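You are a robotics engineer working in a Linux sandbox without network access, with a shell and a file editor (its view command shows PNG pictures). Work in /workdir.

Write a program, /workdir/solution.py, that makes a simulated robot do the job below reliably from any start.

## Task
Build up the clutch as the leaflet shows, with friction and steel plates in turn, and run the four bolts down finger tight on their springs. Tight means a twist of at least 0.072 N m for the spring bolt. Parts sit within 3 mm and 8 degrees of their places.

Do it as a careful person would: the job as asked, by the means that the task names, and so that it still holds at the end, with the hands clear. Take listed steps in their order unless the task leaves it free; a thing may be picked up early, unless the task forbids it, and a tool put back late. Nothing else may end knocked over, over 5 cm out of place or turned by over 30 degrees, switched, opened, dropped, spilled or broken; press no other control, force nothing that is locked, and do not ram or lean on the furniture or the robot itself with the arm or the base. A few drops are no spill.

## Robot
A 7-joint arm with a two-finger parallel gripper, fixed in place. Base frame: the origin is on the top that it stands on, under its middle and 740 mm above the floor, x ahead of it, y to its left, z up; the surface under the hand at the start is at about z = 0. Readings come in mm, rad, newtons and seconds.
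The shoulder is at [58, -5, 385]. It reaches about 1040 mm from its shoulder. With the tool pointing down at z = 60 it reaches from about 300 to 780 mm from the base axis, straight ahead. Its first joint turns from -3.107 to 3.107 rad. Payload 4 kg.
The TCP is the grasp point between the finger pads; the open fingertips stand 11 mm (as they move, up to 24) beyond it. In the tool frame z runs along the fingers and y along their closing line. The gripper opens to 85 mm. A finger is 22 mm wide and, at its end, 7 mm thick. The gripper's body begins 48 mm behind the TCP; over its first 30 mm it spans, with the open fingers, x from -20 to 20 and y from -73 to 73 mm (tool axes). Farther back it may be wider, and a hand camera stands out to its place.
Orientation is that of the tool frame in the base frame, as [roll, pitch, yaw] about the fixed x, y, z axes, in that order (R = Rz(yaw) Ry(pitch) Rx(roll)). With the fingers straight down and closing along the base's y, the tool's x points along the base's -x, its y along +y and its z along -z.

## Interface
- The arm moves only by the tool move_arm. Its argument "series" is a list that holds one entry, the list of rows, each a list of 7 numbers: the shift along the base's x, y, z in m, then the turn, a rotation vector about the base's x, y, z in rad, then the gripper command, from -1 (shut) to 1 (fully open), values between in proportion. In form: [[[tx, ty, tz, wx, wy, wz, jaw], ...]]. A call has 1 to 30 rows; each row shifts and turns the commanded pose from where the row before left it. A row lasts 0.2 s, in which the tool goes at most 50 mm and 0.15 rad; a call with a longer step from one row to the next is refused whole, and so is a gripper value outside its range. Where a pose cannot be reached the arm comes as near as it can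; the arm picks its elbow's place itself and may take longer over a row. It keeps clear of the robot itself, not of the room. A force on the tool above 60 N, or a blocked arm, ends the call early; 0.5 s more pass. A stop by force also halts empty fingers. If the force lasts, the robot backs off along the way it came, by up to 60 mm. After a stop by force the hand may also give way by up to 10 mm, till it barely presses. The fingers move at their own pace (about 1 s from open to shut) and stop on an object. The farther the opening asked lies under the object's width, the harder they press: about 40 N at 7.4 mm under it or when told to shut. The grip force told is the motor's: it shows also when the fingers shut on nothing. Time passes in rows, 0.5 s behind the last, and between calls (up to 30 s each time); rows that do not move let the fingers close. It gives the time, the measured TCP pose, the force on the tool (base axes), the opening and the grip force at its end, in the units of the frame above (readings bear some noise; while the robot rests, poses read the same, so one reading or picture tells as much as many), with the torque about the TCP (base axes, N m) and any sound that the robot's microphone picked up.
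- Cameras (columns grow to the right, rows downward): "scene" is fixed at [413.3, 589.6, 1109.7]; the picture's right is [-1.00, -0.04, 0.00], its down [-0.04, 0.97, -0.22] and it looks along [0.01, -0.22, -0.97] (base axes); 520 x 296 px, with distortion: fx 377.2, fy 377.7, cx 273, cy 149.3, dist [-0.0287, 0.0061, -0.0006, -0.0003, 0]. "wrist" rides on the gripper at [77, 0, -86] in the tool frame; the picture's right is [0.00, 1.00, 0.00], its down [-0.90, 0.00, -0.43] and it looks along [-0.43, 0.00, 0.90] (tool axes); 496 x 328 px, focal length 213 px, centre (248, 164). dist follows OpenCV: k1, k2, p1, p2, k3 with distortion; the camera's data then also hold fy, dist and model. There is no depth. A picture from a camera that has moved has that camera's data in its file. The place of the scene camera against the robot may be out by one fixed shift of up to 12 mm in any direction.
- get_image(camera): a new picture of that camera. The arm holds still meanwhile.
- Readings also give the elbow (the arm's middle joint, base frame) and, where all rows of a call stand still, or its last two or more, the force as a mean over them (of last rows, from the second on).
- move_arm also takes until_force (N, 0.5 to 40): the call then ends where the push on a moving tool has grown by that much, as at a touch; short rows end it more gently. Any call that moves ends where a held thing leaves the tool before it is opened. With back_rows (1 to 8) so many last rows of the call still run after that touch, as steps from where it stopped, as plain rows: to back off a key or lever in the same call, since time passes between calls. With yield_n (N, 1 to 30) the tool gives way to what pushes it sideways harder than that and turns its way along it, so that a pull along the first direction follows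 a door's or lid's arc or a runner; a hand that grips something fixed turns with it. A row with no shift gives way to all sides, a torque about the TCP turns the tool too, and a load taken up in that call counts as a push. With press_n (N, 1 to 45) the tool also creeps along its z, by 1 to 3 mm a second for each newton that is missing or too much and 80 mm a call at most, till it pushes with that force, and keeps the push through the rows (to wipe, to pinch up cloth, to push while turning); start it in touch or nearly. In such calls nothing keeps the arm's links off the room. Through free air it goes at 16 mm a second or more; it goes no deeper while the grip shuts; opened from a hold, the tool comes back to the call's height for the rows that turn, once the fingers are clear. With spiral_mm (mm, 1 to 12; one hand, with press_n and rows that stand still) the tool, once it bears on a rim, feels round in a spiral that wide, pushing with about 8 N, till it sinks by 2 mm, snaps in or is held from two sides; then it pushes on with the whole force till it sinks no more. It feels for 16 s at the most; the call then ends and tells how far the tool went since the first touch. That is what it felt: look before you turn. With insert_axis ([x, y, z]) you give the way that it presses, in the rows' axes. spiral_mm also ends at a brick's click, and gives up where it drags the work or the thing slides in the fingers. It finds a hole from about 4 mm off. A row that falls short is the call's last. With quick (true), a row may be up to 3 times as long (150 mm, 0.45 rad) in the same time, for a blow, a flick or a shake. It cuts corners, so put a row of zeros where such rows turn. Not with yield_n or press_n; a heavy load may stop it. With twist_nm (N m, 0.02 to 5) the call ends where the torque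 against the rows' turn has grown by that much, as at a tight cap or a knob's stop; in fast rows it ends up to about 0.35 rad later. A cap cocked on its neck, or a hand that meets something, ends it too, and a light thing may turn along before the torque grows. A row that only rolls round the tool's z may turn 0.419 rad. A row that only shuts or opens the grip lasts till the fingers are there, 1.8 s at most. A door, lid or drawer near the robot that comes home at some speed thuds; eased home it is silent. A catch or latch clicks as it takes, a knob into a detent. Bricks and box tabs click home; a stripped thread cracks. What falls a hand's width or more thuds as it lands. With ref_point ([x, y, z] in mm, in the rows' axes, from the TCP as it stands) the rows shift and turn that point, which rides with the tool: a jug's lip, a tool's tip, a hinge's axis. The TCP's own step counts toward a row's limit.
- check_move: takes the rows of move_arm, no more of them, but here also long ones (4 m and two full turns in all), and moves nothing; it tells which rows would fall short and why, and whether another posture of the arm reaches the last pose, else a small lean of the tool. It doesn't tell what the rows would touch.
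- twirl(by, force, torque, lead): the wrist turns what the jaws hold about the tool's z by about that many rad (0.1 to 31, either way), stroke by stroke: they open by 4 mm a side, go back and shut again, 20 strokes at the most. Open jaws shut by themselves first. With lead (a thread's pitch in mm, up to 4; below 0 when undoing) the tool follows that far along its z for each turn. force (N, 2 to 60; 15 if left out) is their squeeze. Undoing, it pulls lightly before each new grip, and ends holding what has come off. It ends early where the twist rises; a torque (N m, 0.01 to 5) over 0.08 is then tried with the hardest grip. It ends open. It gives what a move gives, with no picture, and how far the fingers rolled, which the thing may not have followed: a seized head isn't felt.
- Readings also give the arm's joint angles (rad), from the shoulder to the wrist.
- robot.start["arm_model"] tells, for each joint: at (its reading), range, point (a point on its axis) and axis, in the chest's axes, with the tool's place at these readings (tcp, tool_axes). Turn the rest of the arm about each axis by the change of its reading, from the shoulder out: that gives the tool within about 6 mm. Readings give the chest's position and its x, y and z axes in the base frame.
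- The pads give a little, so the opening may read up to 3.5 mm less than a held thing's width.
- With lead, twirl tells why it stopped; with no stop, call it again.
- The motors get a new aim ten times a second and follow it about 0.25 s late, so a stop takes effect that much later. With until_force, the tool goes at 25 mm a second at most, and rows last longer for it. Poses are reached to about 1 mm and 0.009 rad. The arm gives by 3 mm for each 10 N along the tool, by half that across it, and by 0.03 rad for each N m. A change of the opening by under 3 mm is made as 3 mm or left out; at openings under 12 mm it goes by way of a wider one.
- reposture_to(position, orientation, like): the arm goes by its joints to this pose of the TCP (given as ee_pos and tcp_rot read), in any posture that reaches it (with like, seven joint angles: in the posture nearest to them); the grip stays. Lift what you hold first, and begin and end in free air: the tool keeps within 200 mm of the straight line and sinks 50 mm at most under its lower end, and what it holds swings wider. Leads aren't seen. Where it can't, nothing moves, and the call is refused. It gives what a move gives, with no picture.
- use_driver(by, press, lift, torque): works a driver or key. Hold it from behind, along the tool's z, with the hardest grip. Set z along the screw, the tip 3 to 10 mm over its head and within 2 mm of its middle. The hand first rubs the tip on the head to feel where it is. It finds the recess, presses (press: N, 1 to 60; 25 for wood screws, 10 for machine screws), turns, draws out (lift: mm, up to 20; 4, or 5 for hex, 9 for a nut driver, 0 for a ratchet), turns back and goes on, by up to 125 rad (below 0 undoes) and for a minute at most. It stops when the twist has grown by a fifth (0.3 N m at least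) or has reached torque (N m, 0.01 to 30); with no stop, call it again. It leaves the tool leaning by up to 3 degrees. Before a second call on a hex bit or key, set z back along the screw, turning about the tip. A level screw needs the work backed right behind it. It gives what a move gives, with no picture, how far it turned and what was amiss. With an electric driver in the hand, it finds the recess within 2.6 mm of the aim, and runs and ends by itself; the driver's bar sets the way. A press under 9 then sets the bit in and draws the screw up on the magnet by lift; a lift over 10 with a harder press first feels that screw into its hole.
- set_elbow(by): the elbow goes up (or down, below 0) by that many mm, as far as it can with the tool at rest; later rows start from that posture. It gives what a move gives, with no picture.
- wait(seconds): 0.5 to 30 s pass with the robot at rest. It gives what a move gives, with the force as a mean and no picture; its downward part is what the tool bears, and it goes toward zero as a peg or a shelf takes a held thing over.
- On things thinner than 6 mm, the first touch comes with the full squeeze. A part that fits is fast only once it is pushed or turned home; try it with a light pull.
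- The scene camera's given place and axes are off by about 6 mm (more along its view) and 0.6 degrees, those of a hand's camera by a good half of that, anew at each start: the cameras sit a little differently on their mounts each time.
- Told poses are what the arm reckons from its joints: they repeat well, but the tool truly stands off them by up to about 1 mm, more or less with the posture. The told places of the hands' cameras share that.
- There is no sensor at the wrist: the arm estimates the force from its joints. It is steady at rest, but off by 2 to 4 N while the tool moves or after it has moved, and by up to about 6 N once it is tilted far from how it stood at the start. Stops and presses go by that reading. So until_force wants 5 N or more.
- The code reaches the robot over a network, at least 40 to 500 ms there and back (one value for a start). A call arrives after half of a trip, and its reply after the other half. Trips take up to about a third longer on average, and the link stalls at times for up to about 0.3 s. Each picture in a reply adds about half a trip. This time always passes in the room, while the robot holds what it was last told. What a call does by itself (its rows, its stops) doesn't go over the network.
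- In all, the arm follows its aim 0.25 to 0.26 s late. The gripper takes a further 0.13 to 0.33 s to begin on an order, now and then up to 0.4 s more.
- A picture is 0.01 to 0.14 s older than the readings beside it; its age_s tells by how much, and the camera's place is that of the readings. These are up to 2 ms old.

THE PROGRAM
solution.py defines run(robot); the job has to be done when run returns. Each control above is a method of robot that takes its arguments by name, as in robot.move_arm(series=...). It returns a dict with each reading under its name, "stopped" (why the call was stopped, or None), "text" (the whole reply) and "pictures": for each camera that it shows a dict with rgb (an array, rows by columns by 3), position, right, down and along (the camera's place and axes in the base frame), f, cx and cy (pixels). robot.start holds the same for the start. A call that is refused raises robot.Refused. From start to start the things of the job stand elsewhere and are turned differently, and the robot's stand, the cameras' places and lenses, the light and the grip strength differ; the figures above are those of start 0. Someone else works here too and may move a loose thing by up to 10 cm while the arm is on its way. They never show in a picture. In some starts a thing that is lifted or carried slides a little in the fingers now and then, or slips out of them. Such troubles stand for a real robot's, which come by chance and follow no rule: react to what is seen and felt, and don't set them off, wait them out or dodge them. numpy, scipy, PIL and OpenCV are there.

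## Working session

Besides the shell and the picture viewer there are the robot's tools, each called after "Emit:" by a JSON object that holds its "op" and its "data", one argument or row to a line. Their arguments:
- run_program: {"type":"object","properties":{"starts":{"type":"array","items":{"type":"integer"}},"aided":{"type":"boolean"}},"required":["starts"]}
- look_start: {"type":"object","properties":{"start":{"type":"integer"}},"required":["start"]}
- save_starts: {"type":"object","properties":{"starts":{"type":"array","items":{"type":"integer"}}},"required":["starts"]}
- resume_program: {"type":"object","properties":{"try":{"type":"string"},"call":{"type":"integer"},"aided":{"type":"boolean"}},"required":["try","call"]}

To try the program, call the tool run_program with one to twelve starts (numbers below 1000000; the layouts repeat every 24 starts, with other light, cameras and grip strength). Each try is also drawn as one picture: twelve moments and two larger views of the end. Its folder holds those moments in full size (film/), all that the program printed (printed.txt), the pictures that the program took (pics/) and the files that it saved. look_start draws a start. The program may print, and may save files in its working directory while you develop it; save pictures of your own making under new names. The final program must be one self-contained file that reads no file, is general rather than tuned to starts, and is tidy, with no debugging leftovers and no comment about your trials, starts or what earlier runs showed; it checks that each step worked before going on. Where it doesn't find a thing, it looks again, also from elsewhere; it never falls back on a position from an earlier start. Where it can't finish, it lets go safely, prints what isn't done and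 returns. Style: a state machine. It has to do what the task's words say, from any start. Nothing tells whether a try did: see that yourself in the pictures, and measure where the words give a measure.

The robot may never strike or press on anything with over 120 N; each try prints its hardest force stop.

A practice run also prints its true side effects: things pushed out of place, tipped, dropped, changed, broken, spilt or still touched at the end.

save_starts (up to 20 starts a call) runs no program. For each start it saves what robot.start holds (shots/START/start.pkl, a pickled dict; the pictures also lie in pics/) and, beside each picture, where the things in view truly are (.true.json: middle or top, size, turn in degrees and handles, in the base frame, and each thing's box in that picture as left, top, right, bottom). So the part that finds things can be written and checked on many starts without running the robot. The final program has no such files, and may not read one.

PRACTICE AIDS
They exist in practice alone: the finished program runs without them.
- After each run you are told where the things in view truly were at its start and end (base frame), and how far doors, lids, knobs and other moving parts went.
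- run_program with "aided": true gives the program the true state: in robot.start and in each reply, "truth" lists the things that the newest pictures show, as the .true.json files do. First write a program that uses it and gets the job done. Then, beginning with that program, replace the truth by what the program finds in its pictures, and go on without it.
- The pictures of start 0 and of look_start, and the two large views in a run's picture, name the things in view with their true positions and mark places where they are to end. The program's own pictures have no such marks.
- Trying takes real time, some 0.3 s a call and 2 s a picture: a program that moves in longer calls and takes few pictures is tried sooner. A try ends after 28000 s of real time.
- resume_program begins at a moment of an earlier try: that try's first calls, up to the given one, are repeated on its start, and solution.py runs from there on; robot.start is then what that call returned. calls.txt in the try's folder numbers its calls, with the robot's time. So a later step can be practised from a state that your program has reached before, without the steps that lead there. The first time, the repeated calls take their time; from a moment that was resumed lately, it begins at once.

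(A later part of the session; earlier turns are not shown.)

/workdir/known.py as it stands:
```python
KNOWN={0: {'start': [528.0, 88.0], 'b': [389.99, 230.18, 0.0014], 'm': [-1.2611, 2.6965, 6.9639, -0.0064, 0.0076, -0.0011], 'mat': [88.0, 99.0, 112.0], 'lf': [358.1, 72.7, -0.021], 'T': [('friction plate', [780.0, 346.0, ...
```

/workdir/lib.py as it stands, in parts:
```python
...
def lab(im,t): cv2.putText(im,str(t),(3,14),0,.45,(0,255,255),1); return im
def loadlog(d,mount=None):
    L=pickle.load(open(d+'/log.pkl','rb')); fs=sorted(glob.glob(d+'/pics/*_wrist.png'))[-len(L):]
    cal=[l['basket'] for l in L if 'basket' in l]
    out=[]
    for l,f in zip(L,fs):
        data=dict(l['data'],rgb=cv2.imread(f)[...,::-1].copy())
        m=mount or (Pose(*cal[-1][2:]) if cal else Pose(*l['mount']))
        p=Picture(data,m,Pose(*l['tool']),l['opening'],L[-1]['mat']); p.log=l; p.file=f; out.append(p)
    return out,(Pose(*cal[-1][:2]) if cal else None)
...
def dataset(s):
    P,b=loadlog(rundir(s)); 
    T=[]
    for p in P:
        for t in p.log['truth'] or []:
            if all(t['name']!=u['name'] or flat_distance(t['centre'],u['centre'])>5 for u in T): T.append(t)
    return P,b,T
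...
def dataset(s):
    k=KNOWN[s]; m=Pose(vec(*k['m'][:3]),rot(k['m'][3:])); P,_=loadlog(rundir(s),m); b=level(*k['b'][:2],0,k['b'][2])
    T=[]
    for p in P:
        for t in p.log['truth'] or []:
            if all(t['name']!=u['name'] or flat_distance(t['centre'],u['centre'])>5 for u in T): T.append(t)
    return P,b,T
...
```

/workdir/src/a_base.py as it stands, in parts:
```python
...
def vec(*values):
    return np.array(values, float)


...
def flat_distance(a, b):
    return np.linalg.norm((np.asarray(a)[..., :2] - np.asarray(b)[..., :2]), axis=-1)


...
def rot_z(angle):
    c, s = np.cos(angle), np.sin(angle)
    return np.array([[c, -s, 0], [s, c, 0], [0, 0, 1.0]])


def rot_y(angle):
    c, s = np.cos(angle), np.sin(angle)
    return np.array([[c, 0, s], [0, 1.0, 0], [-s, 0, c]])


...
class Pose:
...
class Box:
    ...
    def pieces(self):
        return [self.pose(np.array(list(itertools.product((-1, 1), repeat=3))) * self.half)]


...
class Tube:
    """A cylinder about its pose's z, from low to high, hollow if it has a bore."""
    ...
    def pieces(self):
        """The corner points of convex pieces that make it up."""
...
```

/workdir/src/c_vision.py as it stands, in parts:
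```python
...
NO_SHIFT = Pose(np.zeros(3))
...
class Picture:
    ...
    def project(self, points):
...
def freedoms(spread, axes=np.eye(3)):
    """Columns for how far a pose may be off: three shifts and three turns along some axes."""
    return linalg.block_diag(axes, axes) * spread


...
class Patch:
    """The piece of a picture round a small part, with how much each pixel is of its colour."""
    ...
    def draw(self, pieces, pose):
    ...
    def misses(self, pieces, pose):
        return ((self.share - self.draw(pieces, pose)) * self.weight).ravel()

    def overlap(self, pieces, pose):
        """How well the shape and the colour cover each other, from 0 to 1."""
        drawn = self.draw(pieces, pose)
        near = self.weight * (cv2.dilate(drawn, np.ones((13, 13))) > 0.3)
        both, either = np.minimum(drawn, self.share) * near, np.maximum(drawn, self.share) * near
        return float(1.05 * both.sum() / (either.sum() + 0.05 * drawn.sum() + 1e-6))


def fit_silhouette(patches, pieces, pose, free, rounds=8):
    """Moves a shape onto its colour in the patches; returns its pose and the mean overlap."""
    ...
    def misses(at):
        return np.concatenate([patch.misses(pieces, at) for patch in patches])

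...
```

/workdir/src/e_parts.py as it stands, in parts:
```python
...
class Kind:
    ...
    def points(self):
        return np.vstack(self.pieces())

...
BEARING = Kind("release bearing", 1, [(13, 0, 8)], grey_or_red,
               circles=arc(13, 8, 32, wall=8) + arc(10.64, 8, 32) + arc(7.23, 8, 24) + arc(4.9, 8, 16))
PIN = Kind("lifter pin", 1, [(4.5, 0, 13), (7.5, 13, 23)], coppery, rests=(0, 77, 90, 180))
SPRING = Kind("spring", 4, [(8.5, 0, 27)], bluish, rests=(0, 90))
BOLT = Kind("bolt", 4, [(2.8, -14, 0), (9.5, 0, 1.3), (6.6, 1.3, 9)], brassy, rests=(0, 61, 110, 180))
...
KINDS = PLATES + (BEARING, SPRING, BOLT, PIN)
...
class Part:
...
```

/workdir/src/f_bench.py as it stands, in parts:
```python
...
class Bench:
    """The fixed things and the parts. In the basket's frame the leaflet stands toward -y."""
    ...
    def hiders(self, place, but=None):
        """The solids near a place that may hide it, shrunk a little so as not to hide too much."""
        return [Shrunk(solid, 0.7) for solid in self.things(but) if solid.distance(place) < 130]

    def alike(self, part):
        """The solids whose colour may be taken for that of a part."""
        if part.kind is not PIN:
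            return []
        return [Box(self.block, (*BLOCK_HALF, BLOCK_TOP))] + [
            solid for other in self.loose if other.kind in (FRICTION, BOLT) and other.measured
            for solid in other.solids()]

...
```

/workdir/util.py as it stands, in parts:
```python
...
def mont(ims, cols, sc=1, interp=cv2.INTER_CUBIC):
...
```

Emit:
{"op": "run_program", "data": {
  "starts": [0,1,4,8,10,11,12,16,19,20,22,23],
  "aided": true
}}

```text
start 0: the program ran to its end; ended at 190 s after 84 calls; force stops 0; side effects: none; picture: runs/014_start0/film.png
truly, at the start (base frame, mm): friction plate middle [780.0, 346.0, 14.0], turned -158.0 degrees; steel plate middle [193.0, 429.0, 13.0], turned -176.0 degrees; friction plate middle [624.0, 348.0, 14.0], turned -158.0 degrees; steel plate middle [46.0, 447.0, 18.0], turned -155.0 degrees; friction plate middle [778.0, 190.0, 14.0], turned -158.0 degrees; steel plate middle [173.0, 274.0, 13.0], turned -132.0 degrees; friction plate middle [622.0, 192.0, 14.0], turned -158.0 degrees; clutch pressure plate middle [18.0, 405.0, 21.0], turned 125.0 degrees; release bearing middle [292.0, 399.0, 24.0], turned -175.0 degrees; lifter pin middle [512.0, 299.0, 12.0], turned -117.0 degrees; clutch spring middle [475.0, 414.0, 34.0], turned -175.0 degrees; clutch spring middle [429.0, 410.0, 34.0], turned -175.0 degrees; clutch spring middle [383.0, 406.0, 34.0], turned -175.0 degrees; clutch spring middle [338.0, 402.0, 34.0], turned -175.0 degrees; spring bolt middle [581.0, 543.0, 10.0], turned -14.0 degrees; spring bolt middle [402.0, 103.0, 10.0], turned -148.0 degrees
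truly, at the end (base frame, mm): friction plate middle [780.0, 346.0, 14.0], turned -158.0 degrees; steel plate middle [193.0, 429.0, 13.0], turned -176.0 degrees; friction plate middle [624.0, 348.0, 14.0], turned -158.0 degrees; steel plate middle [46.0, 447.0, 18.0], turned -155.0 degrees; friction plate middle [778.0, 190.0, 14.0], turned -158.0 degrees; steel plate middle [173.0, 274.0, 13.0], turned -132.0 degrees; friction plate middle [622.0, 192.0, 14.0], turned -158.0 degrees; clutch pressure plate middle [18.0, 405.0, 21.0], turned 125.0 degrees; release bearing middle [292.0, 399.0, 24.0], turned -175.0 degrees; lifter pin middle [512.0, 299.0, 12.0], turned -117.0 degrees; clutch spring middle [475.0, 414.0, 34.0], turned -175.0 degrees; clutch spring middle [429.0, 410.0, 34.0], turned -175.0 degrees; clutch spring middle [383.0, 406.0, 34.0], turned -175.0 degrees; clutch spring middle [338.0, 402.0, 34.0], turned -175.0 degrees; spring bolt middle [581.0, 543.0, 10.0], turned -14.0 degrees; spring bolt middle [402.0, 103.0, 10.0], turned -148.0 degrees

start 1: the program ran to its end; ended at 226 s after 93 calls; force stops 0; side effects: none; picture: runs/014_start1/film.png
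truly, at the start (base frame, mm): friction plate middle [178.0, 837.0, 14.0], turned -86.0 degrees; steel plate middle [192.0, 232.0, 13.0], turned -77.0 degrees; friction plate middle [128.0, 689.0, 14.0], turned -86.0 degrees; steel plate middle [199.0, 84.0, 13.0], turned -55.0 degrees; friction plate middle [326.0, 788.0, 14.0], turned -86.0 degrees; steel plate middle [348.0, 239.0, 13.0], turned -33.0 degrees; friction plate middle [276.0, 640.0, 14.0], turned -86.0 degrees; clutch pressure plate middle [287.0, 39.0, 22.0], turned 68.0 degrees; release bearing middle [140.0, 340.0, 24.0], turned -89.0 degrees; lifter pin middle [424.0, 521.0, 12.0], turned 126.0 degrees; clutch spring middle [135.0, 524.0, 34.0], turned -89.0 degrees; clutch spring middle [136.0, 478.0, 34.0], turned -89.0 degrees; clutch spring middle [137.0, 432.0, 34.0], turned -89.0 degrees; clutch spring middle [138.0, 386.0, 34.0], turned -89.0 degrees; spring bolt middle [407.0, 350.0, 10.0], turned 151.0 degrees; spring bolt middle [309.0, 553.0, 10.0], turned -161.0 degrees
truly, at the end (base frame, mm): friction plate middle [178.0, 837.0, 14.0], turned -86.0 degrees; steel plate middle [192.0, 232.0, 13.0], turned -77.0 degrees; friction plate middle [128.0, 689.0, 14.0], turned -86.0 degrees; steel plate middle [199.0, 84.0, 13.0], turned -55.0 degrees; friction plate middle [326.0, 788.0, 14.0], turned -86.0 degrees; friction plate middle [276.0, 640.0, 14.0], turned -86.0 degrees; clutch pressure plate middle [287.0, 39.0, 22.0], turned 68.0 degrees; release bearing middle [140.0, 340.0, 24.0], turned -89.0 degrees; clutch spring middle [135.0, 524.0, 34.0], turned -89.0 degrees; clutch spring middle [136.0, 478.0, 34.0], turned -89.0 degrees; clutch spring middle [137.0, 432.0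, 34.0], turned -89.0 degrees; clutch spring middle [138.0, 386.0, 34.0], turned -89.0 degrees; spring bolt middle [309.0, 553.0, 10.0], turned -161.0 degrees; spring bolt middle [53.0, 402.0, 10.0], turned 55.0 degrees; spring bolt middle [257.0, 348.0, 12.0], turned -103.0 degrees; spring block middle [160.0, 432.0, 14.0], turned -89.0 degrees

start 4: the program ran to its end; ended at 227 s after 101 calls; force stops 0; side effects: none; picture: runs/014_start4/film.png
truly, at the start (base frame, mm): friction plate middle [241.0, 811.0, 14.0], turned -87.0 degrees; steel plate middle [263.0, 162.0, 13.0], turned -73.0 degrees; friction plate middle [189.0, 664.0, 14.0], turned -87.0 degrees; steel plate middle [278.0, 15.0, 13.0], turned -51.0 degrees; friction plate middle [388.0, 759.0, 14.0], turned -87.0 degrees; steel plate middle [418.0, 178.0, 13.0], turned -29.0 degrees; friction plate middle [336.0, 612.0, 14.0], turned -87.0 degrees; clutch pressure plate middle [311.0, 100.0, 23.0], turned 87.0 degrees; release bearing middle [206.0, 279.0, 24.0], turned -89.0 degrees; lifter pin middle [348.0, 321.0, 20.0], turned -169.0 degrees; clutch spring middle [201.0, 463.0, 34.0], turned -89.0 degrees; clutch spring middle [202.0, 417.0, 34.0], turned -89.0 degrees; clutch spring middle [203.0, 371.0, 34.0], turned -89.0 degrees; clutch spring middle [205.0, 325.0, 34.0], turned -89.0 degrees; spring bolt middle [497.0, 370.0, 10.0], turned 8.0 degrees; spring bolt middle [404.0, 505.0, 10.0], turned 123.0 degrees
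truly, at the end (base frame, mm): friction plate middle [241.0, 811.0, 14.0], turned -87.0 degrees; steel plate middle [263.0, 162.0, 13.0], turned -73.0 degrees; friction plate middle [189.0, 664.0, 14.0], turned -87.0 degrees; steel plate middle [278.0, 15.0, 13.0], turned -51.0 degrees; friction plate middle [388.0, 759.0, 14.0], turned -87.0 degrees; steel plate middle [418.0, 178.0, 13.0], turned -29.0 degrees; friction plate middle [336.0, 612.0, 14.0], turned -87.0 degrees; clutch pressure plate middle [311.0, 100.0, 23.0], turned 87.0 degrees; release bearing middle [206.0, 279.0, 24.0], turned -89.0 degrees; lifter pin middle [348.0, 321.0, 20.0], turned -169.0 degrees; clutch spring middle [201.0, 463.0, 34.0], turned -89.0 degrees; clutch spring middle [202.0, 417.0, 34.0], turned -89.0 degrees; clutch spring middle [203.0, 371.0, 34.0], turned -89.0 degrees; clutch spring middle [205.0, 325.0, 34.0], turned -89.0 degrees; spring bolt middle [497.0, 370.0, 10.0], turned 8.0 degrees; spring bolt middle [404.0, 505.0, 10.0], turned 123.0 degrees

start 8: the program ran to its end; ended at 182 s after 82 calls; force stops 0; side effects: none; picture: runs/014_start8/film.png
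truly, at the start (base frame, mm): friction plate middle [206.0, 200.0, 14.0], turned -43.0 degrees; steel plate middle [554.0, -321.0, 13.0], turned -34.0 degrees; friction plate middle [270.0, 58.0, 14.0], turned -43.0 degrees; steel plate middle [660.0, -425.0, 13.0], turned -12.0 degrees; friction plate middle [348.0, 265.0, 14.0], turned -43.0 degrees; steel plate middle [664.0, -209.0, 13.0], turned 10.0 degrees; friction plate middle [412.0, 123.0, 14.0], turned -43.0 degrees; clutch pressure plate middle [660.0, -441.0, 23.0], turned 52.0 degrees; release bearing middle [494.0, -216.0, 24.0], turned -45.0 degrees; lifter pin middle [336.0, -222.0, 12.0], turned -52.0 degrees; clutch spring middle [364.0, -86.0, 34.0], turned -45.0 degrees; clutch spring middle [397.0, -118.0, 34.0], turned -45.0 degrees; clutch spring middle [429.0, -151.0, 34.0], turned -45.0 degrees; clutch spring middle [462.0, -183.0, 34.0], turned -45.0 degrees; spring bolt middle [535.0, 53.0, 18.0], turned -111.0 degrees; spring bolt middle [623.0, 67.0, 10.0], turned -30.0 degrees
truly, at the end (base frame, mm): friction plate middle [206.0, 200.0, 14.0], turned -43.0 degrees; steel plate middle [554.0, -321.0, 13.0], turned -34.0 degrees; friction plate middle [270.0, 58.0, 14.0], turned -43.0 degrees; steel plate middle [660.0, -425.0, 13.0], turned -12.0 degrees; friction plate middle [348.0, 265.0, 14.0], turned -43.0 degrees; steel plate middle [664.0, -209.0, 13.0], turned 10.0 degrees; friction plate middle [412.0, 123.0, 14.0], turned -43.0 degrees; clutch pressure plate middle [660.0, -441.0, 23.0], turned 52.0 degrees; release bearing middle [494.0, -216.0, 24.0], turned -45.0 degrees; lifter pin middle [336.0, -222.0, 12.0], turned -52.0 degrees; clutch spring middle [364.0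, -86.0, 34.0], turned -45.0 degrees; clutch spring middle [397.0, -118.0, 34.0], turned -45.0 degrees; clutch spring middle [429.0, -151.0, 34.0], turned -45.0 degrees; clutch spring middle [462.0, -183.0, 34.0], turned -45.0 degrees; spring bolt middle [292.0, -130.0, 10.0], turned -157.0 degrees; spring block middle [445.0, -134.0, 14.0], turned -45.0 degrees

start 10: the program ran to its end; ended at 204 s after 87 calls; force stops 0; side effects: none; picture: runs/014_start10/film.png
truly, at the start (base frame, mm): friction plate middle [291.0, 693.0, 14.0], turned -73.0 degrees; steel plate middle [265.0, 82.0, 13.0], turned -81.0 degrees; friction plate middle [276.0, 537.0, 14.0], turned -73.0 degrees; steel plate middle [260.0, -66.0, 19.0], turned -60.0 degrees; friction plate middle [446.0, 678.0, 14.0], turned -73.0 degrees; steel plate middle [421.0, 77.0, 13.0], turned -37.0 degrees; friction plate middle [431.0, 522.0, 14.0], turned -73.0 degrees; clutch pressure plate middle [306.0, -73.0, 20.0], turned -50.0 degrees; release bearing middle [197.0, 198.0, 24.0], turned -90.0 degrees; lifter pin middle [479.0, 314.0, 12.0], turned 166.0 degrees; clutch spring middle [197.0, 382.0, 34.0], turned -90.0 degrees; clutch spring middle [197.0, 336.0, 34.0], turned -90.0 degrees; clutch spring middle [197.0, 290.0, 34.0], turned -90.0 degrees; clutch spring middle [197.0, 244.0, 34.0], turned -90.0 degrees; spring bolt middle [112.0, 249.0, 10.0], turned -34.0 degrees; spring bolt middle [116.0, 300.0, 10.0], turned 25.0 degrees
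truly, at the end (base frame, mm): friction plate middle [291.0, 693.0, 14.0], turned -73.0 degrees; steel plate middle [265.0, 82.0, 13.0], turned -81.0 degrees; friction plate middle [276.0, 537.0, 14.0], turned -73.0 degrees; steel plate middle [260.0, -66.0, 19.0], turned -60.0 degrees; friction plate middle [446.0, 678.0, 14.0], turned -73.0 degrees; steel plate middle [421.0, 77.0, 13.0], turned -37.0 degrees; friction plate middle [431.0, 522.0, 14.0], turned -73.0 degrees; clutch pressure plate middle [306.0, -73.0, 20.0], turned -50.0 degrees; release bearing middle [197.0, 198.0, 24.0], turned -90.0 degrees; clutch spring middle [197.0, 382.0, 34.0], turned -90.0 degrees; clutch spring middle [197.0, 336.0, 34.0], turned -90.0 degrees; clutch spring middle [197.0, 290.0, 34.0], turned -90.0 degrees; clutch spring middle [197.0, 244.0, 34.0], turned -90.0 degrees; spring bolt middle [112.0, 249.0, 10.0], turned -34.0 degrees; spring bolt middle [116.0, 300.0, 10.0], turned 25.0 degrees; spring bolt middle [84.0, 379.0, 10.0], turned -91.0 degrees

start 11: the program ran to its end; ended at 187 s after 74 calls; force stops 0; side effects: none; picture: runs/014_start11/film.png
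truly, at the start (base frame, mm): friction plate middle [345.0, -760.0, 14.0], turned 110.0 degrees; steel plate middle [416.0, -187.0, 13.0], turned 96.0 degrees; friction plate middle [353.0, -604.0, 14.0], turned 110.0 degrees; steel plate middle [429.0, -40.0, 13.0], turned 118.0 degrees; friction plate middle [189.0, -753.0, 14.0], turned 110.0 degrees; steel plate middle [260.0, -173.0, 13.0], turned 140.0 degrees; friction plate middle [197.0, -597.0, 14.0], turned 110.0 degrees; clutch pressure plate middle [393.0, 53.0, 17.0], turned -86.0 degrees; release bearing middle [403.0, -298.0, 24.0], turned 90.0 degrees; lifter pin middle [524.0, -430.0, 12.0], turned -171.0 degrees; clutch spring middle [403.0, -482.0, 34.0], turned 90.0 degrees; clutch spring middle [403.0, -436.0, 34.0], turned 90.0 degrees; clutch spring middle [403.0, -390.0, 34.0], turned 90.0 degrees; clutch spring middle [403.0, -344.0, 34.0], turned 90.0 degrees; spring bolt middle [529.0, -389.0, 10.0], turned -5.0 degrees; spring bolt middle [146.0, -260.0, 10.0], turned 140.0 degrees
truly, at the end (base frame, mm): friction plate middle [345.0, -760.0, 14.0], turned 110.0 degrees; steel plate middle [416.0, -187.0, 13.0], turned 96.0 degrees; friction plate middle [353.0, -604.0, 14.0], turned 110.0 degrees; steel plate middle [429.0, -40.0, 13.0], turned 118.0 degrees; friction plate middle [189.0, -753.0, 14.0], turned 110.0 degrees; steel plate middle [260.0, -173.0, 13.0], turned 140.0 degrees; friction plate middle [197.0, -597.0, 14.0], turned 110.0 degrees; clutch pressure plate middle [393.0, 53.0, 17.0], turned -86.0 degrees; release bearing middle [403.0, -298.0, 24.0], turned 90.0 degrees; lifter pin middle [524.0, -430.0, 12.0], turned -171.0 degrees; clutch spring middle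 [403.0, -482.0, 34.0], turned 90.0 degrees; clutch spring middle [403.0, -436.0, 34.0], turned 90.0 degrees; clutch spring middle [403.0, -390.0, 34.0], turned 90.0 degrees; clutch spring middle [403.0, -344.0, 34.0], turned 90.0 degrees; spring bolt middle [529.0, -389.0, 10.0], turned -5.0 degrees; spring bolt middle [492.0, -573.0, 10.0], turned -139.0 degrees

start 12: the program ran to its end; ended at 187 s after 85 calls; force stops 0; side effects: none; picture: runs/014_start12/film.png
truly, at the start (base frame, mm): friction plate middle [613.0, 430.0, 14.0], turned -127.0 degrees; steel plate middle [261.0, -57.0, 13.0], turned -122.0 degrees; friction plate middle [479.0, 351.0, 14.0], turned -127.0 degrees; steel plate middle [161.0, -166.0, 13.0], turned -100.0 degrees; friction plate middle [693.0, 296.0, 14.0], turned -127.0 degrees; steel plate middle [376.0, -163.0, 13.0], turned -78.0 degrees; friction plate middle [559.0, 216.0, 14.0], turned -127.0 degrees; clutch pressure plate middle [353.0, -326.0, 9.0], turned -28.0 degrees; release bearing middle [293.0, 56.0, 24.0], turned -134.0 degrees; lifter pin middle [242.0, 207.0, 12.0], turned -36.0 degrees; clutch spring middle [421.0, 188.0, 34.0], turned -134.0 degrees; clutch spring middle [389.0, 155.0, 34.0], turned -134.0 degrees; clutch spring middle [357.0, 122.0, 34.0], turned -134.0 degrees; clutch spring middle [325.0, 89.0, 34.0], turned -134.0 degrees; spring bolt middle [389.0, -30.0, 12.0], turned -102.0 degrees; spring bolt middle [531.0, 123.0, 10.0], turned 161.0 degrees
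truly, at the end (base frame, mm): friction plate middle [613.0, 430.0, 14.0], turned -127.0 degrees; steel plate middle [261.0, -57.0, 13.0], turned -122.0 degrees; friction plate middle [479.0, 351.0, 14.0], turned -127.0 degrees; steel plate middle [161.0, -166.0, 13.0], turned -100.0 degrees; friction plate middle [693.0, 296.0, 14.0], turned -127.0 degrees; steel plate middle [376.0, -163.0, 13.0], turned -78.0 degrees; friction plate middle [559.0, 216.0, 14.0], turned -127.0 degrees; clutch pressure plate middle [353.0, -326.0, 9.0], turned -28.0 degrees; release bearing middle [293.0, 56.0, 24.0], turned -134.0 degrees; lifter pin middle [242.0, 207.0, 12.0], turned -36.0 degrees; clutch spring middle [421.0, 188.0, 34.0], turned -134.0 degrees; clutch spring middle [389.0, 155.0, 34.0], turned -134.0 degrees; clutch spring middle [357.0, 122.0, 34.0], turned -134.0 degrees; clutch spring middle [325.0, 89.0, 34.0], turned -134.0 degrees; spring bolt middle [389.0, -30.0, 12.0], turned -102.0 degrees; spring block middle [374.0, 106.0, 14.0], turned -134.0 degrees

start 16: the program ran to its end; ended at 166 s after 81 calls; force stops 0; side effects: none; picture: runs/014_start16/film.png
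truly, at the start (base frame, mm): friction plate middle [785.0, -245.0, 14.0], turned -167.0 degrees; steel plate middle [193.0, -206.0, 13.0], turned -170.0 degrees; friction plate middle [631.0, -219.0, 14.0], turned -167.0 degrees; friction plate middle [759.0, -398.0, 14.0], turned -167.0 degrees; steel plate middle [192.0, -362.0, 13.0], turned -126.0 degrees; friction plate middle [605.0, -373.0, 14.0], turned -167.0 degrees; clutch pressure plate middle [88.0, -443.0, 15.0], turned 33.0 degrees; release bearing middle [298.0, -197.0, 24.0], turned -180.0 degrees; lifter pin middle [504.0, -354.0, 12.0], turned -108.0 degrees; clutch spring middle [482.0, -197.0, 34.0], turned -180.0 degrees; clutch spring middle [436.0, -197.0, 34.0], turned -180.0 degrees; clutch spring middle [390.0, -197.0, 34.0], turned -180.0 degrees; clutch spring middle [344.0, -197.0, 34.0], turned -180.0 degrees; spring bolt middle [423.0, -271.0, 7.0], turned -12.0 degrees; spring bolt middle [478.0, -337.0, 12.0], turned 35.0 degrees; spring bolt middle [418.0, -93.0, 10.0], turned 127.0 degrees
truly, at the end (base frame, mm): friction plate middle [785.0, -245.0, 14.0], turned -167.0 degrees; steel plate middle [193.0, -206.0, 13.0], turned -170.0 degrees; friction plate middle [631.0, -219.0, 14.0], turned -167.0 degrees; steel plate middle [45.0, -204.0, 13.0], turned -148.0 degrees; friction plate middle [759.0, -398.0, 14.0], turned -167.0 degrees; friction plate middle [605.0, -373.0, 14.0], turned -167.0 degrees; release bearing middle [298.0, -197.0, 24.0], turned -180.0 degrees; clutch spring middle [390.0, -197.0, 34.0], turned -180.0 degrees; clutch spring middle [344.0, -197.0, 34.0], turned -180.0 degrees; spring bolt middle [423.0, -271.0, 7.0], turned -12.0 degrees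; spring bolt middle [478.0, -337.0, 12.0], turned 35.0 degrees; spring bolt middle [418.0, -93.0, 10.0], turned 127.0 degrees; spring block middle [390.0, -220.0, 14.0], turned -180.0 degrees; steel plate rest middle [119.0, -283.0, 6.0], turned 179.0 degrees; friction plate rest middle [695.0, -309.0, 6.0], turned 171.0 degrees; medium mainshaft gear middle [-115.0, -220.0, 8.0], turned -180.0 degrees

start 19: the program ran to its end; ended at 191 s after 83 calls; force stops 0; side effects: none; picture: runs/014_start19/film.png
truly, at the start (base frame, mm): friction plate middle [801.0, 372.0, 14.0], turned -121.0 degrees; steel plate middle [325.0, 13.0, 13.0], turned -124.0 degrees; friction plate middle [676.0, 278.0, 14.0], turned -121.0 degrees; steel plate middle [221.0, -92.0, 13.0], turned -102.0 degrees; friction plate middle [895.0, 247.0, 14.0], turned -121.0 degrees; steel plate middle [436.0, -97.0, 13.0], turned -80.0 degrees; friction plate middle [770.0, 153.0, 14.0], turned -121.0 degrees; clutch pressure plate middle [329.0, -6.0, 23.0], turned -17.0 degrees; release bearing middle [385.0, 107.0, 24.0], turned -135.0 degrees; lifter pin middle [501.0, 99.0, 12.0], turned 98.0 degrees; clutch spring middle [516.0, 237.0, 34.0], turned -135.0 degrees; clutch spring middle [483.0, 204.0, 34.0], turned -135.0 degrees; clutch spring middle [450.0, 172.0, 34.0], turned -135.0 degrees; clutch spring middle [418.0, 139.0, 34.0], turned -135.0 degrees; spring bolt middle [471.0, 325.0, 10.0], turned -64.0 degrees; spring bolt middle [604.0, -83.0, 10.0], turned -47.0 degrees
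truly, at the end (base frame, mm): friction plate middle [801.0, 372.0, 14.0], turned -121.0 degrees; steel plate middle [325.0, 13.0, 13.0], turned -124.0 degrees; friction plate middle [676.0, 278.0, 14.0], turned -121.0 degrees; steel plate middle [221.0, -92.0, 13.0], turned -102.0 degrees; friction plate middle [895.0, 247.0, 14.0], turned -121.0 degrees; steel plate middle [436.0, -97.0, 13.0], turned -80.0 degrees; friction plate middle [770.0, 153.0, 14.0], turned -121.0 degrees; clutch pressure plate middle [329.0, -6.0, 23.0], turned -17.0 degrees; release bearing middle [385.0, 107.0, 24.0], turned -135.0 degrees; lifter pin middle [501.0, 99.0, 12.0], turned 98.0 degrees; clutch spring middle [516.0, 237.0, 34.0], turned -135.0 degrees; clutch spring middle [483.0, 204.0, 34.0], turned -135.0 degrees; clutch spring middle [450.0, 172.0, 34.0], turned -135.0 degrees; clutch spring middle [418.0, 139.0, 34.0], turned -135.0 degrees; spring bolt middle [471.0, 325.0, 10.0], turned -64.0 degrees; spring bolt middle [338.0, 150.0, 10.0], turned -100.0 degrees

start 20: the program ran to its end; ended at 197 s after 100 calls; force stops 0; side effects: none; picture: runs/014_start20/film.png
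truly, at the start (base frame, mm): friction plate middle [671.0, 362.0, 14.0], turned -156.0 degrees; steel plate middle [93.0, 425.0, 13.0], turned -180.0 degrees; friction plate middle [515.0, 357.0, 14.0], turned -156.0 degrees; steel plate middle [-52.0, 453.0, 13.0], turned -158.0 degrees; friction plate middle [676.0, 206.0, 14.0], turned -156.0 degrees; steel plate middle [64.0, 272.0, 13.0], turned -136.0 degrees; friction plate middle [520.0, 201.0, 14.0], turned -156.0 degrees; clutch pressure plate middle [-51.0, 275.0, 21.0], turned 106.0 degrees; release bearing middle [198.0, 403.0, 24.0], turned -180.0 degrees; lifter pin middle [286.0, 119.0, 12.0], turned 30.0 degrees; clutch spring middle [382.0, 403.0, 34.0], turned 180.0 degrees; clutch spring middle [336.0, 403.0, 34.0], turned 180.0 degrees; clutch spring middle [290.0, 403.0, 34.0], turned 180.0 degrees; clutch spring middle [244.0, 403.0, 34.0], turned 180.0 degrees; spring bolt middle [341.0, 454.0, 10.0], turned -69.0 degrees; spring bolt middle [196.0, 291.0, 10.0], turned -96.0 degrees
truly, at the end (base frame, mm): friction plate middle [671.0, 362.0, 14.0], turned -156.0 degrees; steel plate middle [93.0, 425.0, 13.0], turned -180.0 degrees; friction plate middle [515.0, 357.0, 14.0], turned -156.0 degrees; steel plate middle [-52.0, 453.0, 13.0], turned -158.0 degrees; friction plate middle [676.0, 206.0, 14.0], turned -156.0 degrees; steel plate middle [64.0, 272.0, 13.0], turned -136.0 degrees; friction plate middle [520.0, 201.0, 14.0], turned -156.0 degrees; clutch pressure plate middle [-51.0, 275.0, 21.0], turned 106.0 degrees; release bearing middle [198.0, 403.0, 24.0], turned -180.0 degrees; lifter pin middle [286.0, 119.0, 12.0], turned 30.0 degrees; clutch spring middle [382.0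, 403.0, 34.0], turned 180.0 degrees; clutch spring middle [336.0, 403.0, 34.0], turned 180.0 degrees; clutch spring middle [290.0, 403.0, 34.0], turned 180.0 degrees; clutch spring middle [244.0, 403.0, 34.0], turned 180.0 degrees; spring bolt middle [341.0, 454.0, 10.0], turned -69.0 degrees; spring bolt middle [196.0, 291.0, 10.0], turned -96.0 degrees

start 22: the program ran to its end; ended at 224 s after 88 calls; force stops 0; side effects: none; picture: runs/014_start22/film.png
truly, at the start (base frame, mm): friction plate middle [148.0, 285.0, 14.0], turned -42.0 degrees; steel plate middle [538.0, -211.0, 13.0], turned -27.0 degrees; friction plate middle [215.0, 144.0, 14.0], turned -42.0 degrees; steel plate middle [655.0, -301.0, 13.0], turned -5.0 degrees; friction plate middle [290.0, 352.0, 14.0], turned -42.0 degrees; steel plate middle [633.0, -87.0, 13.0], turned 17.0 degrees; friction plate middle [356.0, 210.0, 14.0], turned -42.0 degrees; clutch pressure plate middle [813.0, -147.0, 17.0], turned -177.0 degrees; release bearing middle [424.0, -145.0, 24.0], turned -45.0 degrees; lifter pin middle [607.0, 54.0, 12.0], turned 86.0 degrees; clutch spring middle [293.0, -15.0, 34.0], turned -45.0 degrees; clutch spring middle [326.0, -47.0, 34.0], turned -45.0 degrees; clutch spring middle [359.0, -80.0, 34.0], turned -45.0 degrees; clutch spring middle [391.0, -112.0, 34.0], turned -45.0 degrees; spring bolt middle [382.0, 12.0, 10.0], turned -124.0 degrees; spring bolt middle [559.0, 145.0, 10.0], turned 24.0 degrees
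truly, at the end (base frame, mm): friction plate middle [148.0, 285.0, 14.0], turned -42.0 degrees; steel plate middle [538.0, -211.0, 13.0], turned -27.0 degrees; friction plate middle [215.0, 144.0, 14.0], turned -42.0 degrees; steel plate middle [655.0, -301.0, 13.0], turned -5.0 degrees; friction plate middle [290.0, 352.0, 14.0], turned -42.0 degrees; steel plate middle [633.0, -87.0, 13.0], turned 17.0 degrees; friction plate middle [356.0, 210.0, 14.0], turned -42.0 degrees; clutch pressure plate middle [813.0, -147.0, 17.0], turned -177.0 degrees; release bearing middle [424.0, -145.0, 24.0], turned -45.0 degrees; lifter pin middle [607.0, 54.0, 12.0], turned 86.0 degrees; clutch spring middle [293.0, -15.0, 34.0], turned -45.0 degrees; clutch spring middle [326.0, -47.0, 34.0], turned -45.0 degrees; clutch spring middle [359.0, -80.0, 34.0], turned -45.0 degrees; clutch spring middle [391.0, -112.0, 34.0], turned -45.0 degrees; spring bolt middle [382.0, 12.0, 10.0], turned -124.0 degrees; spring bolt middle [474.0, -88.0, 7.0], turned -117.0 degrees

start 23: the program ran to its end; ended at 209 s after 97 calls; force stops 0; side effects: none; picture: runs/014_start23/film.png
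truly, at the start (base frame, mm): friction plate middle [197.0, 717.0, 14.0], turned -69.0 degrees; steel plate middle [262.0, 135.0, 13.0], turned -83.0 degrees; friction plate middle [193.0, 561.0, 14.0], turned -69.0 degrees; steel plate middle [250.0, -12.0, 13.0], turned -61.0 degrees; friction plate middle [353.0, 713.0, 14.0], turned -69.0 degrees; steel plate middle [418.0, 123.0, 13.0], turned -39.0 degrees; friction plate middle [349.0, 557.0, 14.0], turned -69.0 degrees; clutch pressure plate middle [411.0, 171.0, 23.0], turned -40.0 degrees; release bearing middle [198.0, 235.0, 24.0], turned -94.0 degrees; lifter pin middle [476.0, 276.0, 12.0], turned -67.0 degrees; clutch spring middle [211.0, 418.0, 34.0], turned -94.0 degrees; clutch spring middle [208.0, 372.0, 34.0], turned -94.0 degrees; clutch spring middle [205.0, 326.0, 34.0], turned -94.0 degrees; clutch spring middle [201.0, 281.0, 34.0], turned -94.0 degrees; spring bolt middle [455.0, 440.0, 10.0], turned -122.0 degrees; spring bolt middle [309.0, 396.0, 18.0], turned -146.0 degrees
truly, at the end (base frame, mm): friction plate middle [197.0, 717.0, 14.0], turned -69.0 degrees; steel plate middle [262.0, 135.0, 13.0], turned -83.0 degrees; friction plate middle [193.0, 561.0, 14.0], turned -69.0 degrees; steel plate middle [250.0, -12.0, 13.0], turned -61.0 degrees; friction plate middle [353.0, 713.0, 14.0], turned -69.0 degrees; steel plate middle [418.0, 123.0, 13.0], turned -39.0 degrees; friction plate middle [349.0, 557.0, 14.0], turned -69.0 degrees; clutch pressure plate middle [411.0, 171.0, 23.0], turned -40.0 degrees; release bearing middle [198.0, 235.0, 24.0], turned -94.0 degrees; clutch spring middle [211.0, 418.0, 34.0], turned -94.0 degrees; clutch spring middle [208.0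, 372.0, 34.0], turned -94.0 degrees; clutch spring middle [205.0, 326.0, 34.0], turned -94.0 degrees; clutch spring middle [201.0, 281.0, 34.0], turned -94.0 degrees; spring bolt middle [455.0, 440.0, 10.0], turned -122.0 degrees; spring bolt middle [309.0, 396.0, 18.0], turned -146.0 degrees; spring bolt middle [162.0, 340.0, 10.0], turned -19.0 degrees
```

```bash
cd /workdir
for s in 0 1 4 8 10 11 12 16 19 20 22 23; do echo "== $s $(grep -i -E 'Trace|no view|Error|no clear' runs/014_start$s/printed.txt | head -3)"; done; head -12 runs/014_start4/printed.txt | cut -c1-600
cat >> lib.py <<'E'
def close(s,run='014'):
    P,b=loadlog(f'/workdir/runs/{run}_start{s}'); more=[p.log['more'] for p in P if 'more' in p.log][0]
    B=Bench(24); B.basket=b; B.leaflet=Pose(*more[:2]); B.block=Pose(*more[2:]); B.overview=[p for p in P if p.log['tag']=='cal']
    G={}
    for p in P:
        if isinstance(p.log['tag'],tuple): G.setdefault(str(p.log['tag']),[]).append(p)
    T=[]
    for p in P:
        for t in p.log['truth'] or []:
            if all(t['name']!=u['name'] or flat_distance(t['centre'],u['centre'])>5 for u in T): T.append(t)
    T+=[t for t in dataset(s)[2] if all(t['name']!=u['name'] or flat_distance(t['centre'],u['centre'])>5 for u in T)]
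    out=[]
    for Q in G.values():
        kind=[k for k in KINDS if k.name==Q[0].log['tag'][0]][0]; c=vec(*Q[0].log['tag'][1])
        t=[t for t in T if flat_distance(t['centre'],c)<15 and t['name'].split()[-1]==kind.name.split()[-1]]
        out.append((kind,c,Q,t[0] if t else None))
    return B,out
def crop(p,c,half=35,sc=3):
    im=cv2.getRectSubPix(p.rgb[...,::-1].astype(np.uint8).copy(),(2*half,2*half),tuple(map(float,p.project(c))))
    return cv2.resize(im,None,fx=sc,fy=sc,interpolation=cv2.INTER_CUBIC)
E
python - <<'E'
from lib import *
ims=[]
for s in (4,16,11):
    B,G=close(s)
    for kind,c,Q,t in G:
        if s!=4 and kind is not PIN and not (kind is BOLT and t and t['tilt'] in (61,180)) and not(s==11 and kind is BEARING): continue
        for p in Q: ims.append(lab(crop(p,c),f"{s} {t and t['tilt']}"))
cv2.imwrite('v/a.png',mont(ims,9))
E
```

```text
== 0 
== 1 
== 4 
== 8 
== 10 
== 11 
== 12 
== 16 
== 19 
== 20 
== 22 
== 23 
{'stopped': None, 'text': 'every row is in reach', 'every row is in reach': '', 'pictures': {}}
86.9 [('fri', [370, -19, 13]), ('fri', [223, 33, 14]), ('fri', [421, 129, 15]), ('fri', [275, 181, 14]), ('ste', [-212, -47, 14]), ('ste', [-375, 93, 12]), ('ste', [-228, 108, 13]), ('pre', [-291, 60, 22]), ('rel', [-111, 164, 24]), ('spr', [-19, 165, 33]), ('spr', [-66, 166, 33]), ('spr', [26, 167, 33]), ('spr', [76, 170, 33]), ('bol', [-23, -132, 4]), ('bol', [-44, 85, 4]), ('bol', [121, -32, 4]), ('bol', [-23, 226, 10]), ('lif', [-69, 24, 24])]
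bolt 117.7 [(170, 0.52), (171, 0.52), (171, 0.52)]
bolt 138.5 [(171, 0.38), (170, 0.67), (171, 0.53)]
bolt 163.5 [(171, 0.53), (171, 0.67), (170, 0.66)]
bolt 177.5 [(170, 0.52), (171, 0.67), (170, 0.52)]
lifter pin 202.8 [(171, 0.38), (170, 0.67), (170, 0.67)]
spring 215.6 [(171, 0.52), (171, 0.67), (171, 0.52)]
release bearing 227.0 [(171, 0.52), (170, 0.68), (171, 0.52)]
```

View /workdir/v/a.png

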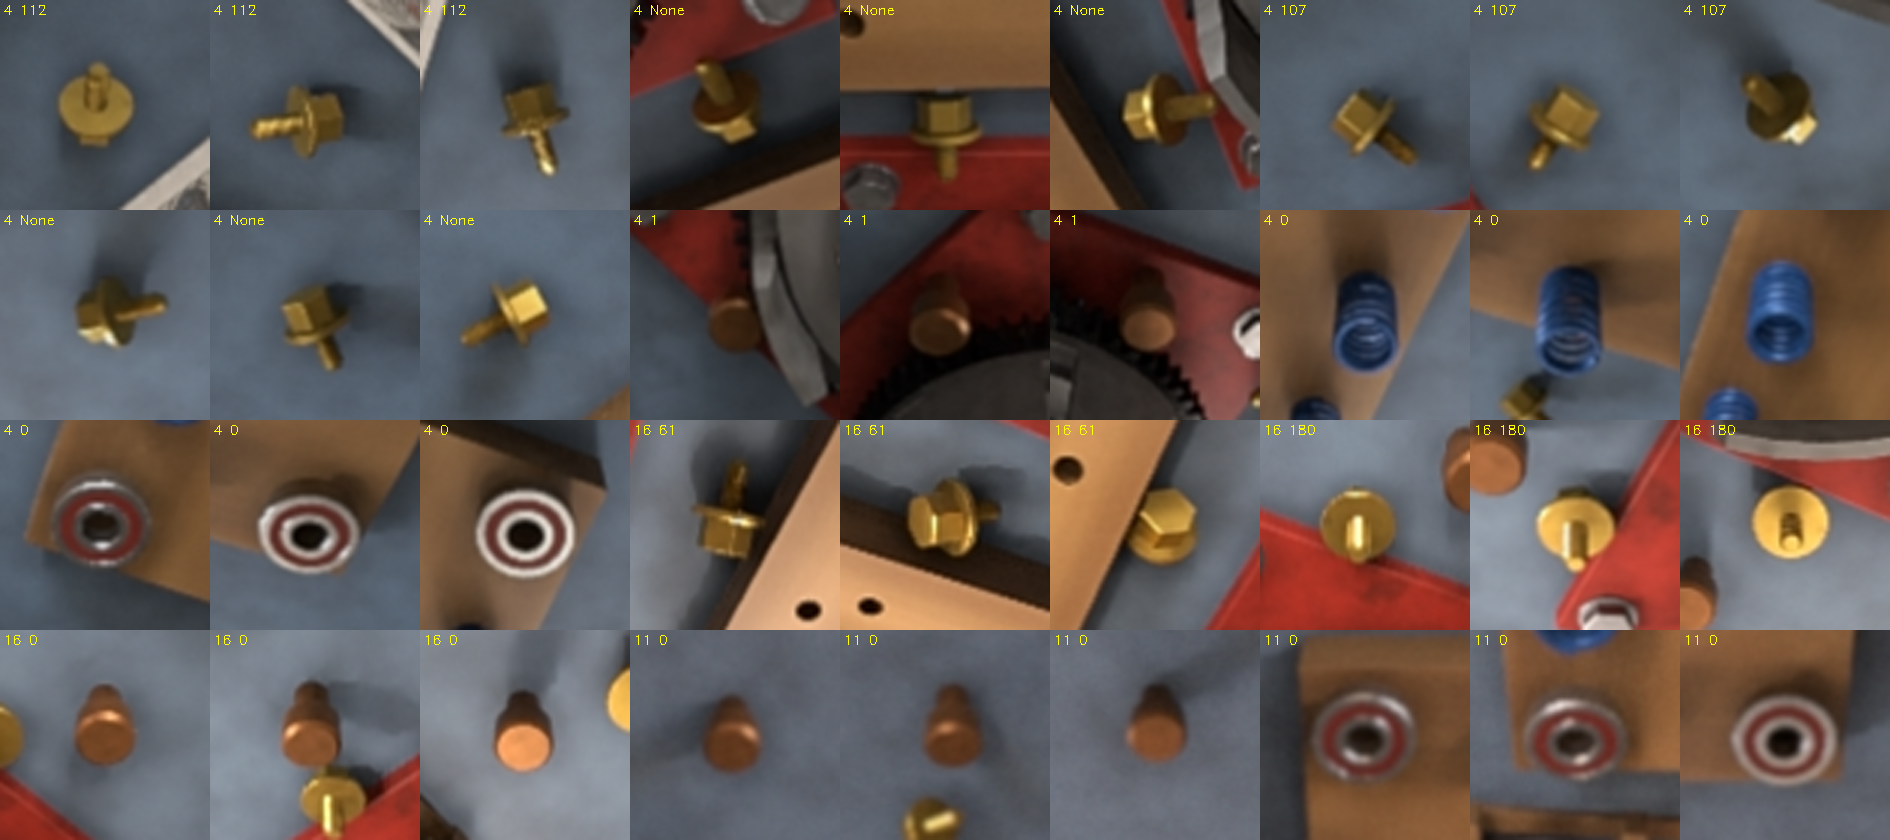

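```bash
cd /workdir && cat > t12.py <<'E'
from lib import *
import sys
S=(0,1,4,8,10,11,12,16,19,20,22,23)
D={s:close(s) for s in S}
def mk(kind,q):
    if kind is BOLT: d=[(q[0],-q[1],0),(q[2],0,q[3]),(q[4],q[3],q[5])]
    elif kind is PIN: d=[(q[0],q[4],q[1]),(q[2],q[1],q[3])]
    else: d=[(q[0],q[2],q[1])]
    return [Tube(NO_SHIFT,*x).pieces()[0] for x in d]
for kind,q in ((BOLT,[2.8,14,9.5,1.3,6.6,9]),(PIN,[4.5,13,7.5,23,0]),(SPRING,[8.5,27,0])):
    inst=[]; q=np.array(q,float)
    for s,(B,G) in D.items():
        for k,c,Q,t in G:
            if k is not kind or t is None: continue
            c=vec(*t['centre']); hid=B.hiders(c); part=Part(kind,Pose(c))
            pat=[Patch(p,c,19,kind.colour,hid,B.alike(part)) for p in Q]
            tilt=np.radians(t['tilt']); floor=0 if c[2]<15 else 8 if c[2]<25 else 20
            pts=kind.points()@rot_y(tilt).T; z=floor-pts[:,2].min()
            cand=[Pose(np.r_[(c-R@kind.middle)[:2],z],R) for R in [rot_z(y)@rot_y(tilt) for y in np.arange(0,6.28,.3)]]
            pose=max(cand,key=lambda x:sum(p.overlap(mk(kind,q),x) for p in pat)); inst.append([pat,pose,s,t])
    for it in range(4):
        H=0;g=0;O=[]
        for I in inst:
            I[1],o=fit_silhouette(I[0],mk(kind,q),I[1],freedoms((5,5,0,0,0,.5*(kind is BOLT)))); O.append(o)
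            f=lambda q:np.concatenate([p.misses(mk(kind,q),I[1])*(cv2.dilate(p.draw(mk(kind,q0),I[1]),np.ones((7,7))).ravel()>.3) for p in I[0]]); q0=q.copy()
            J=np.stack([(f(q+.3*e)-f(q-.3*e))/.6 for e in np.eye(len(q))],1); H=H+J.T@J; g=g+J.T@f(q)
        q=q-np.linalg.solve(H+np.eye(len(q)),g)
    e=np.array([I[1](kind.middle)-I[3]['centre'] for I in inst])
    print(kind.name,len(inst),q.round(2),'overlap',np.sort(O).round(2)[[0,1,len(O)//2,-1]],'err',e.mean(0).round(2),e.std(0).round(2))
E
python t12.py
```

```text
bash:  3808 Killed                     python t12.py
```

```bash
cd /workdir && free -m | head -2; python - <<'E'
s=open('lib.py').read()
s=s.replace('''def loadlog(d,mount=None):''','''def loadlog(d,mount=None,keep=lambda l:True):''').replace('''    for l,f in zip(L,fs):
''','''    for l,f in zip(L,fs):
        if not keep(l): continue
''')
s=s.replace("def close(s,run='014'):","def close(s,run='014',name=None):").replace("""P,b=loadlog(f'/workdir/runs/{run}_start{s}'); more=[p.log['more'] for p in P if 'more' in p.log][0]""","""P,b=loadlog(f'/workdir/runs/{run}_start{s}',keep=lambda l:name is None or l['tag'][0]==name); L=pickle.load(open(f'/workdir/runs/{run}_start{s}/log.pkl','rb')); more=[l['more'] for l in L if 'more' in l][0]""")
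s=s.replace("""    T+=[t for t in dataset(s)[2] if""","""    T+=[t for t in [dict(name=n,centre=c,yaw=y,tilt=t) for n,c,y,t in KNOWN[s]['T']] if""")
open('lib.py','w').write(s)
s=open('t12.py').read()
s=s.replace("D={s:close(s) for s in S}\n","").replace("    for s,(B,G) in D.items():\n","    for s in S:\n        B,G=close(s,name=kind.name)\n")
s=s.replace("            tilt=np.radians","            for p in Q: p.rgb=p.smooth=p.red=p.yellow=p.warm=p.bright=None\n            tilt=np.radians")
open('t12.py','w').write(s)
E
python t12.py
```

```text
               total        used        free      shared  buff/cache   available
Mem:            3984         296        3771          13          82        3688
bolt 37 [ 2.2  12.53  9.13  0.34  5.86  8.65] overlap [0.74 0.79 0.86 0.89] err [0.01 0.13 0.37] [0.57 0.74 0.35]
lifter pin 12 [ 3.26 15.35  6.59 22.32  1.53] overlap [0.28 0.71 0.89 0.92] err [ 0.18  0.08 -0.49] [0.41 0.77 0.02]
spring 12 [ 7.65 26.46  1.9 ] overlap [0.84 0.85 0.87 0.91] err [-0.01  0.27 -0.5 ] [0.36 0.75 0.  ]
```

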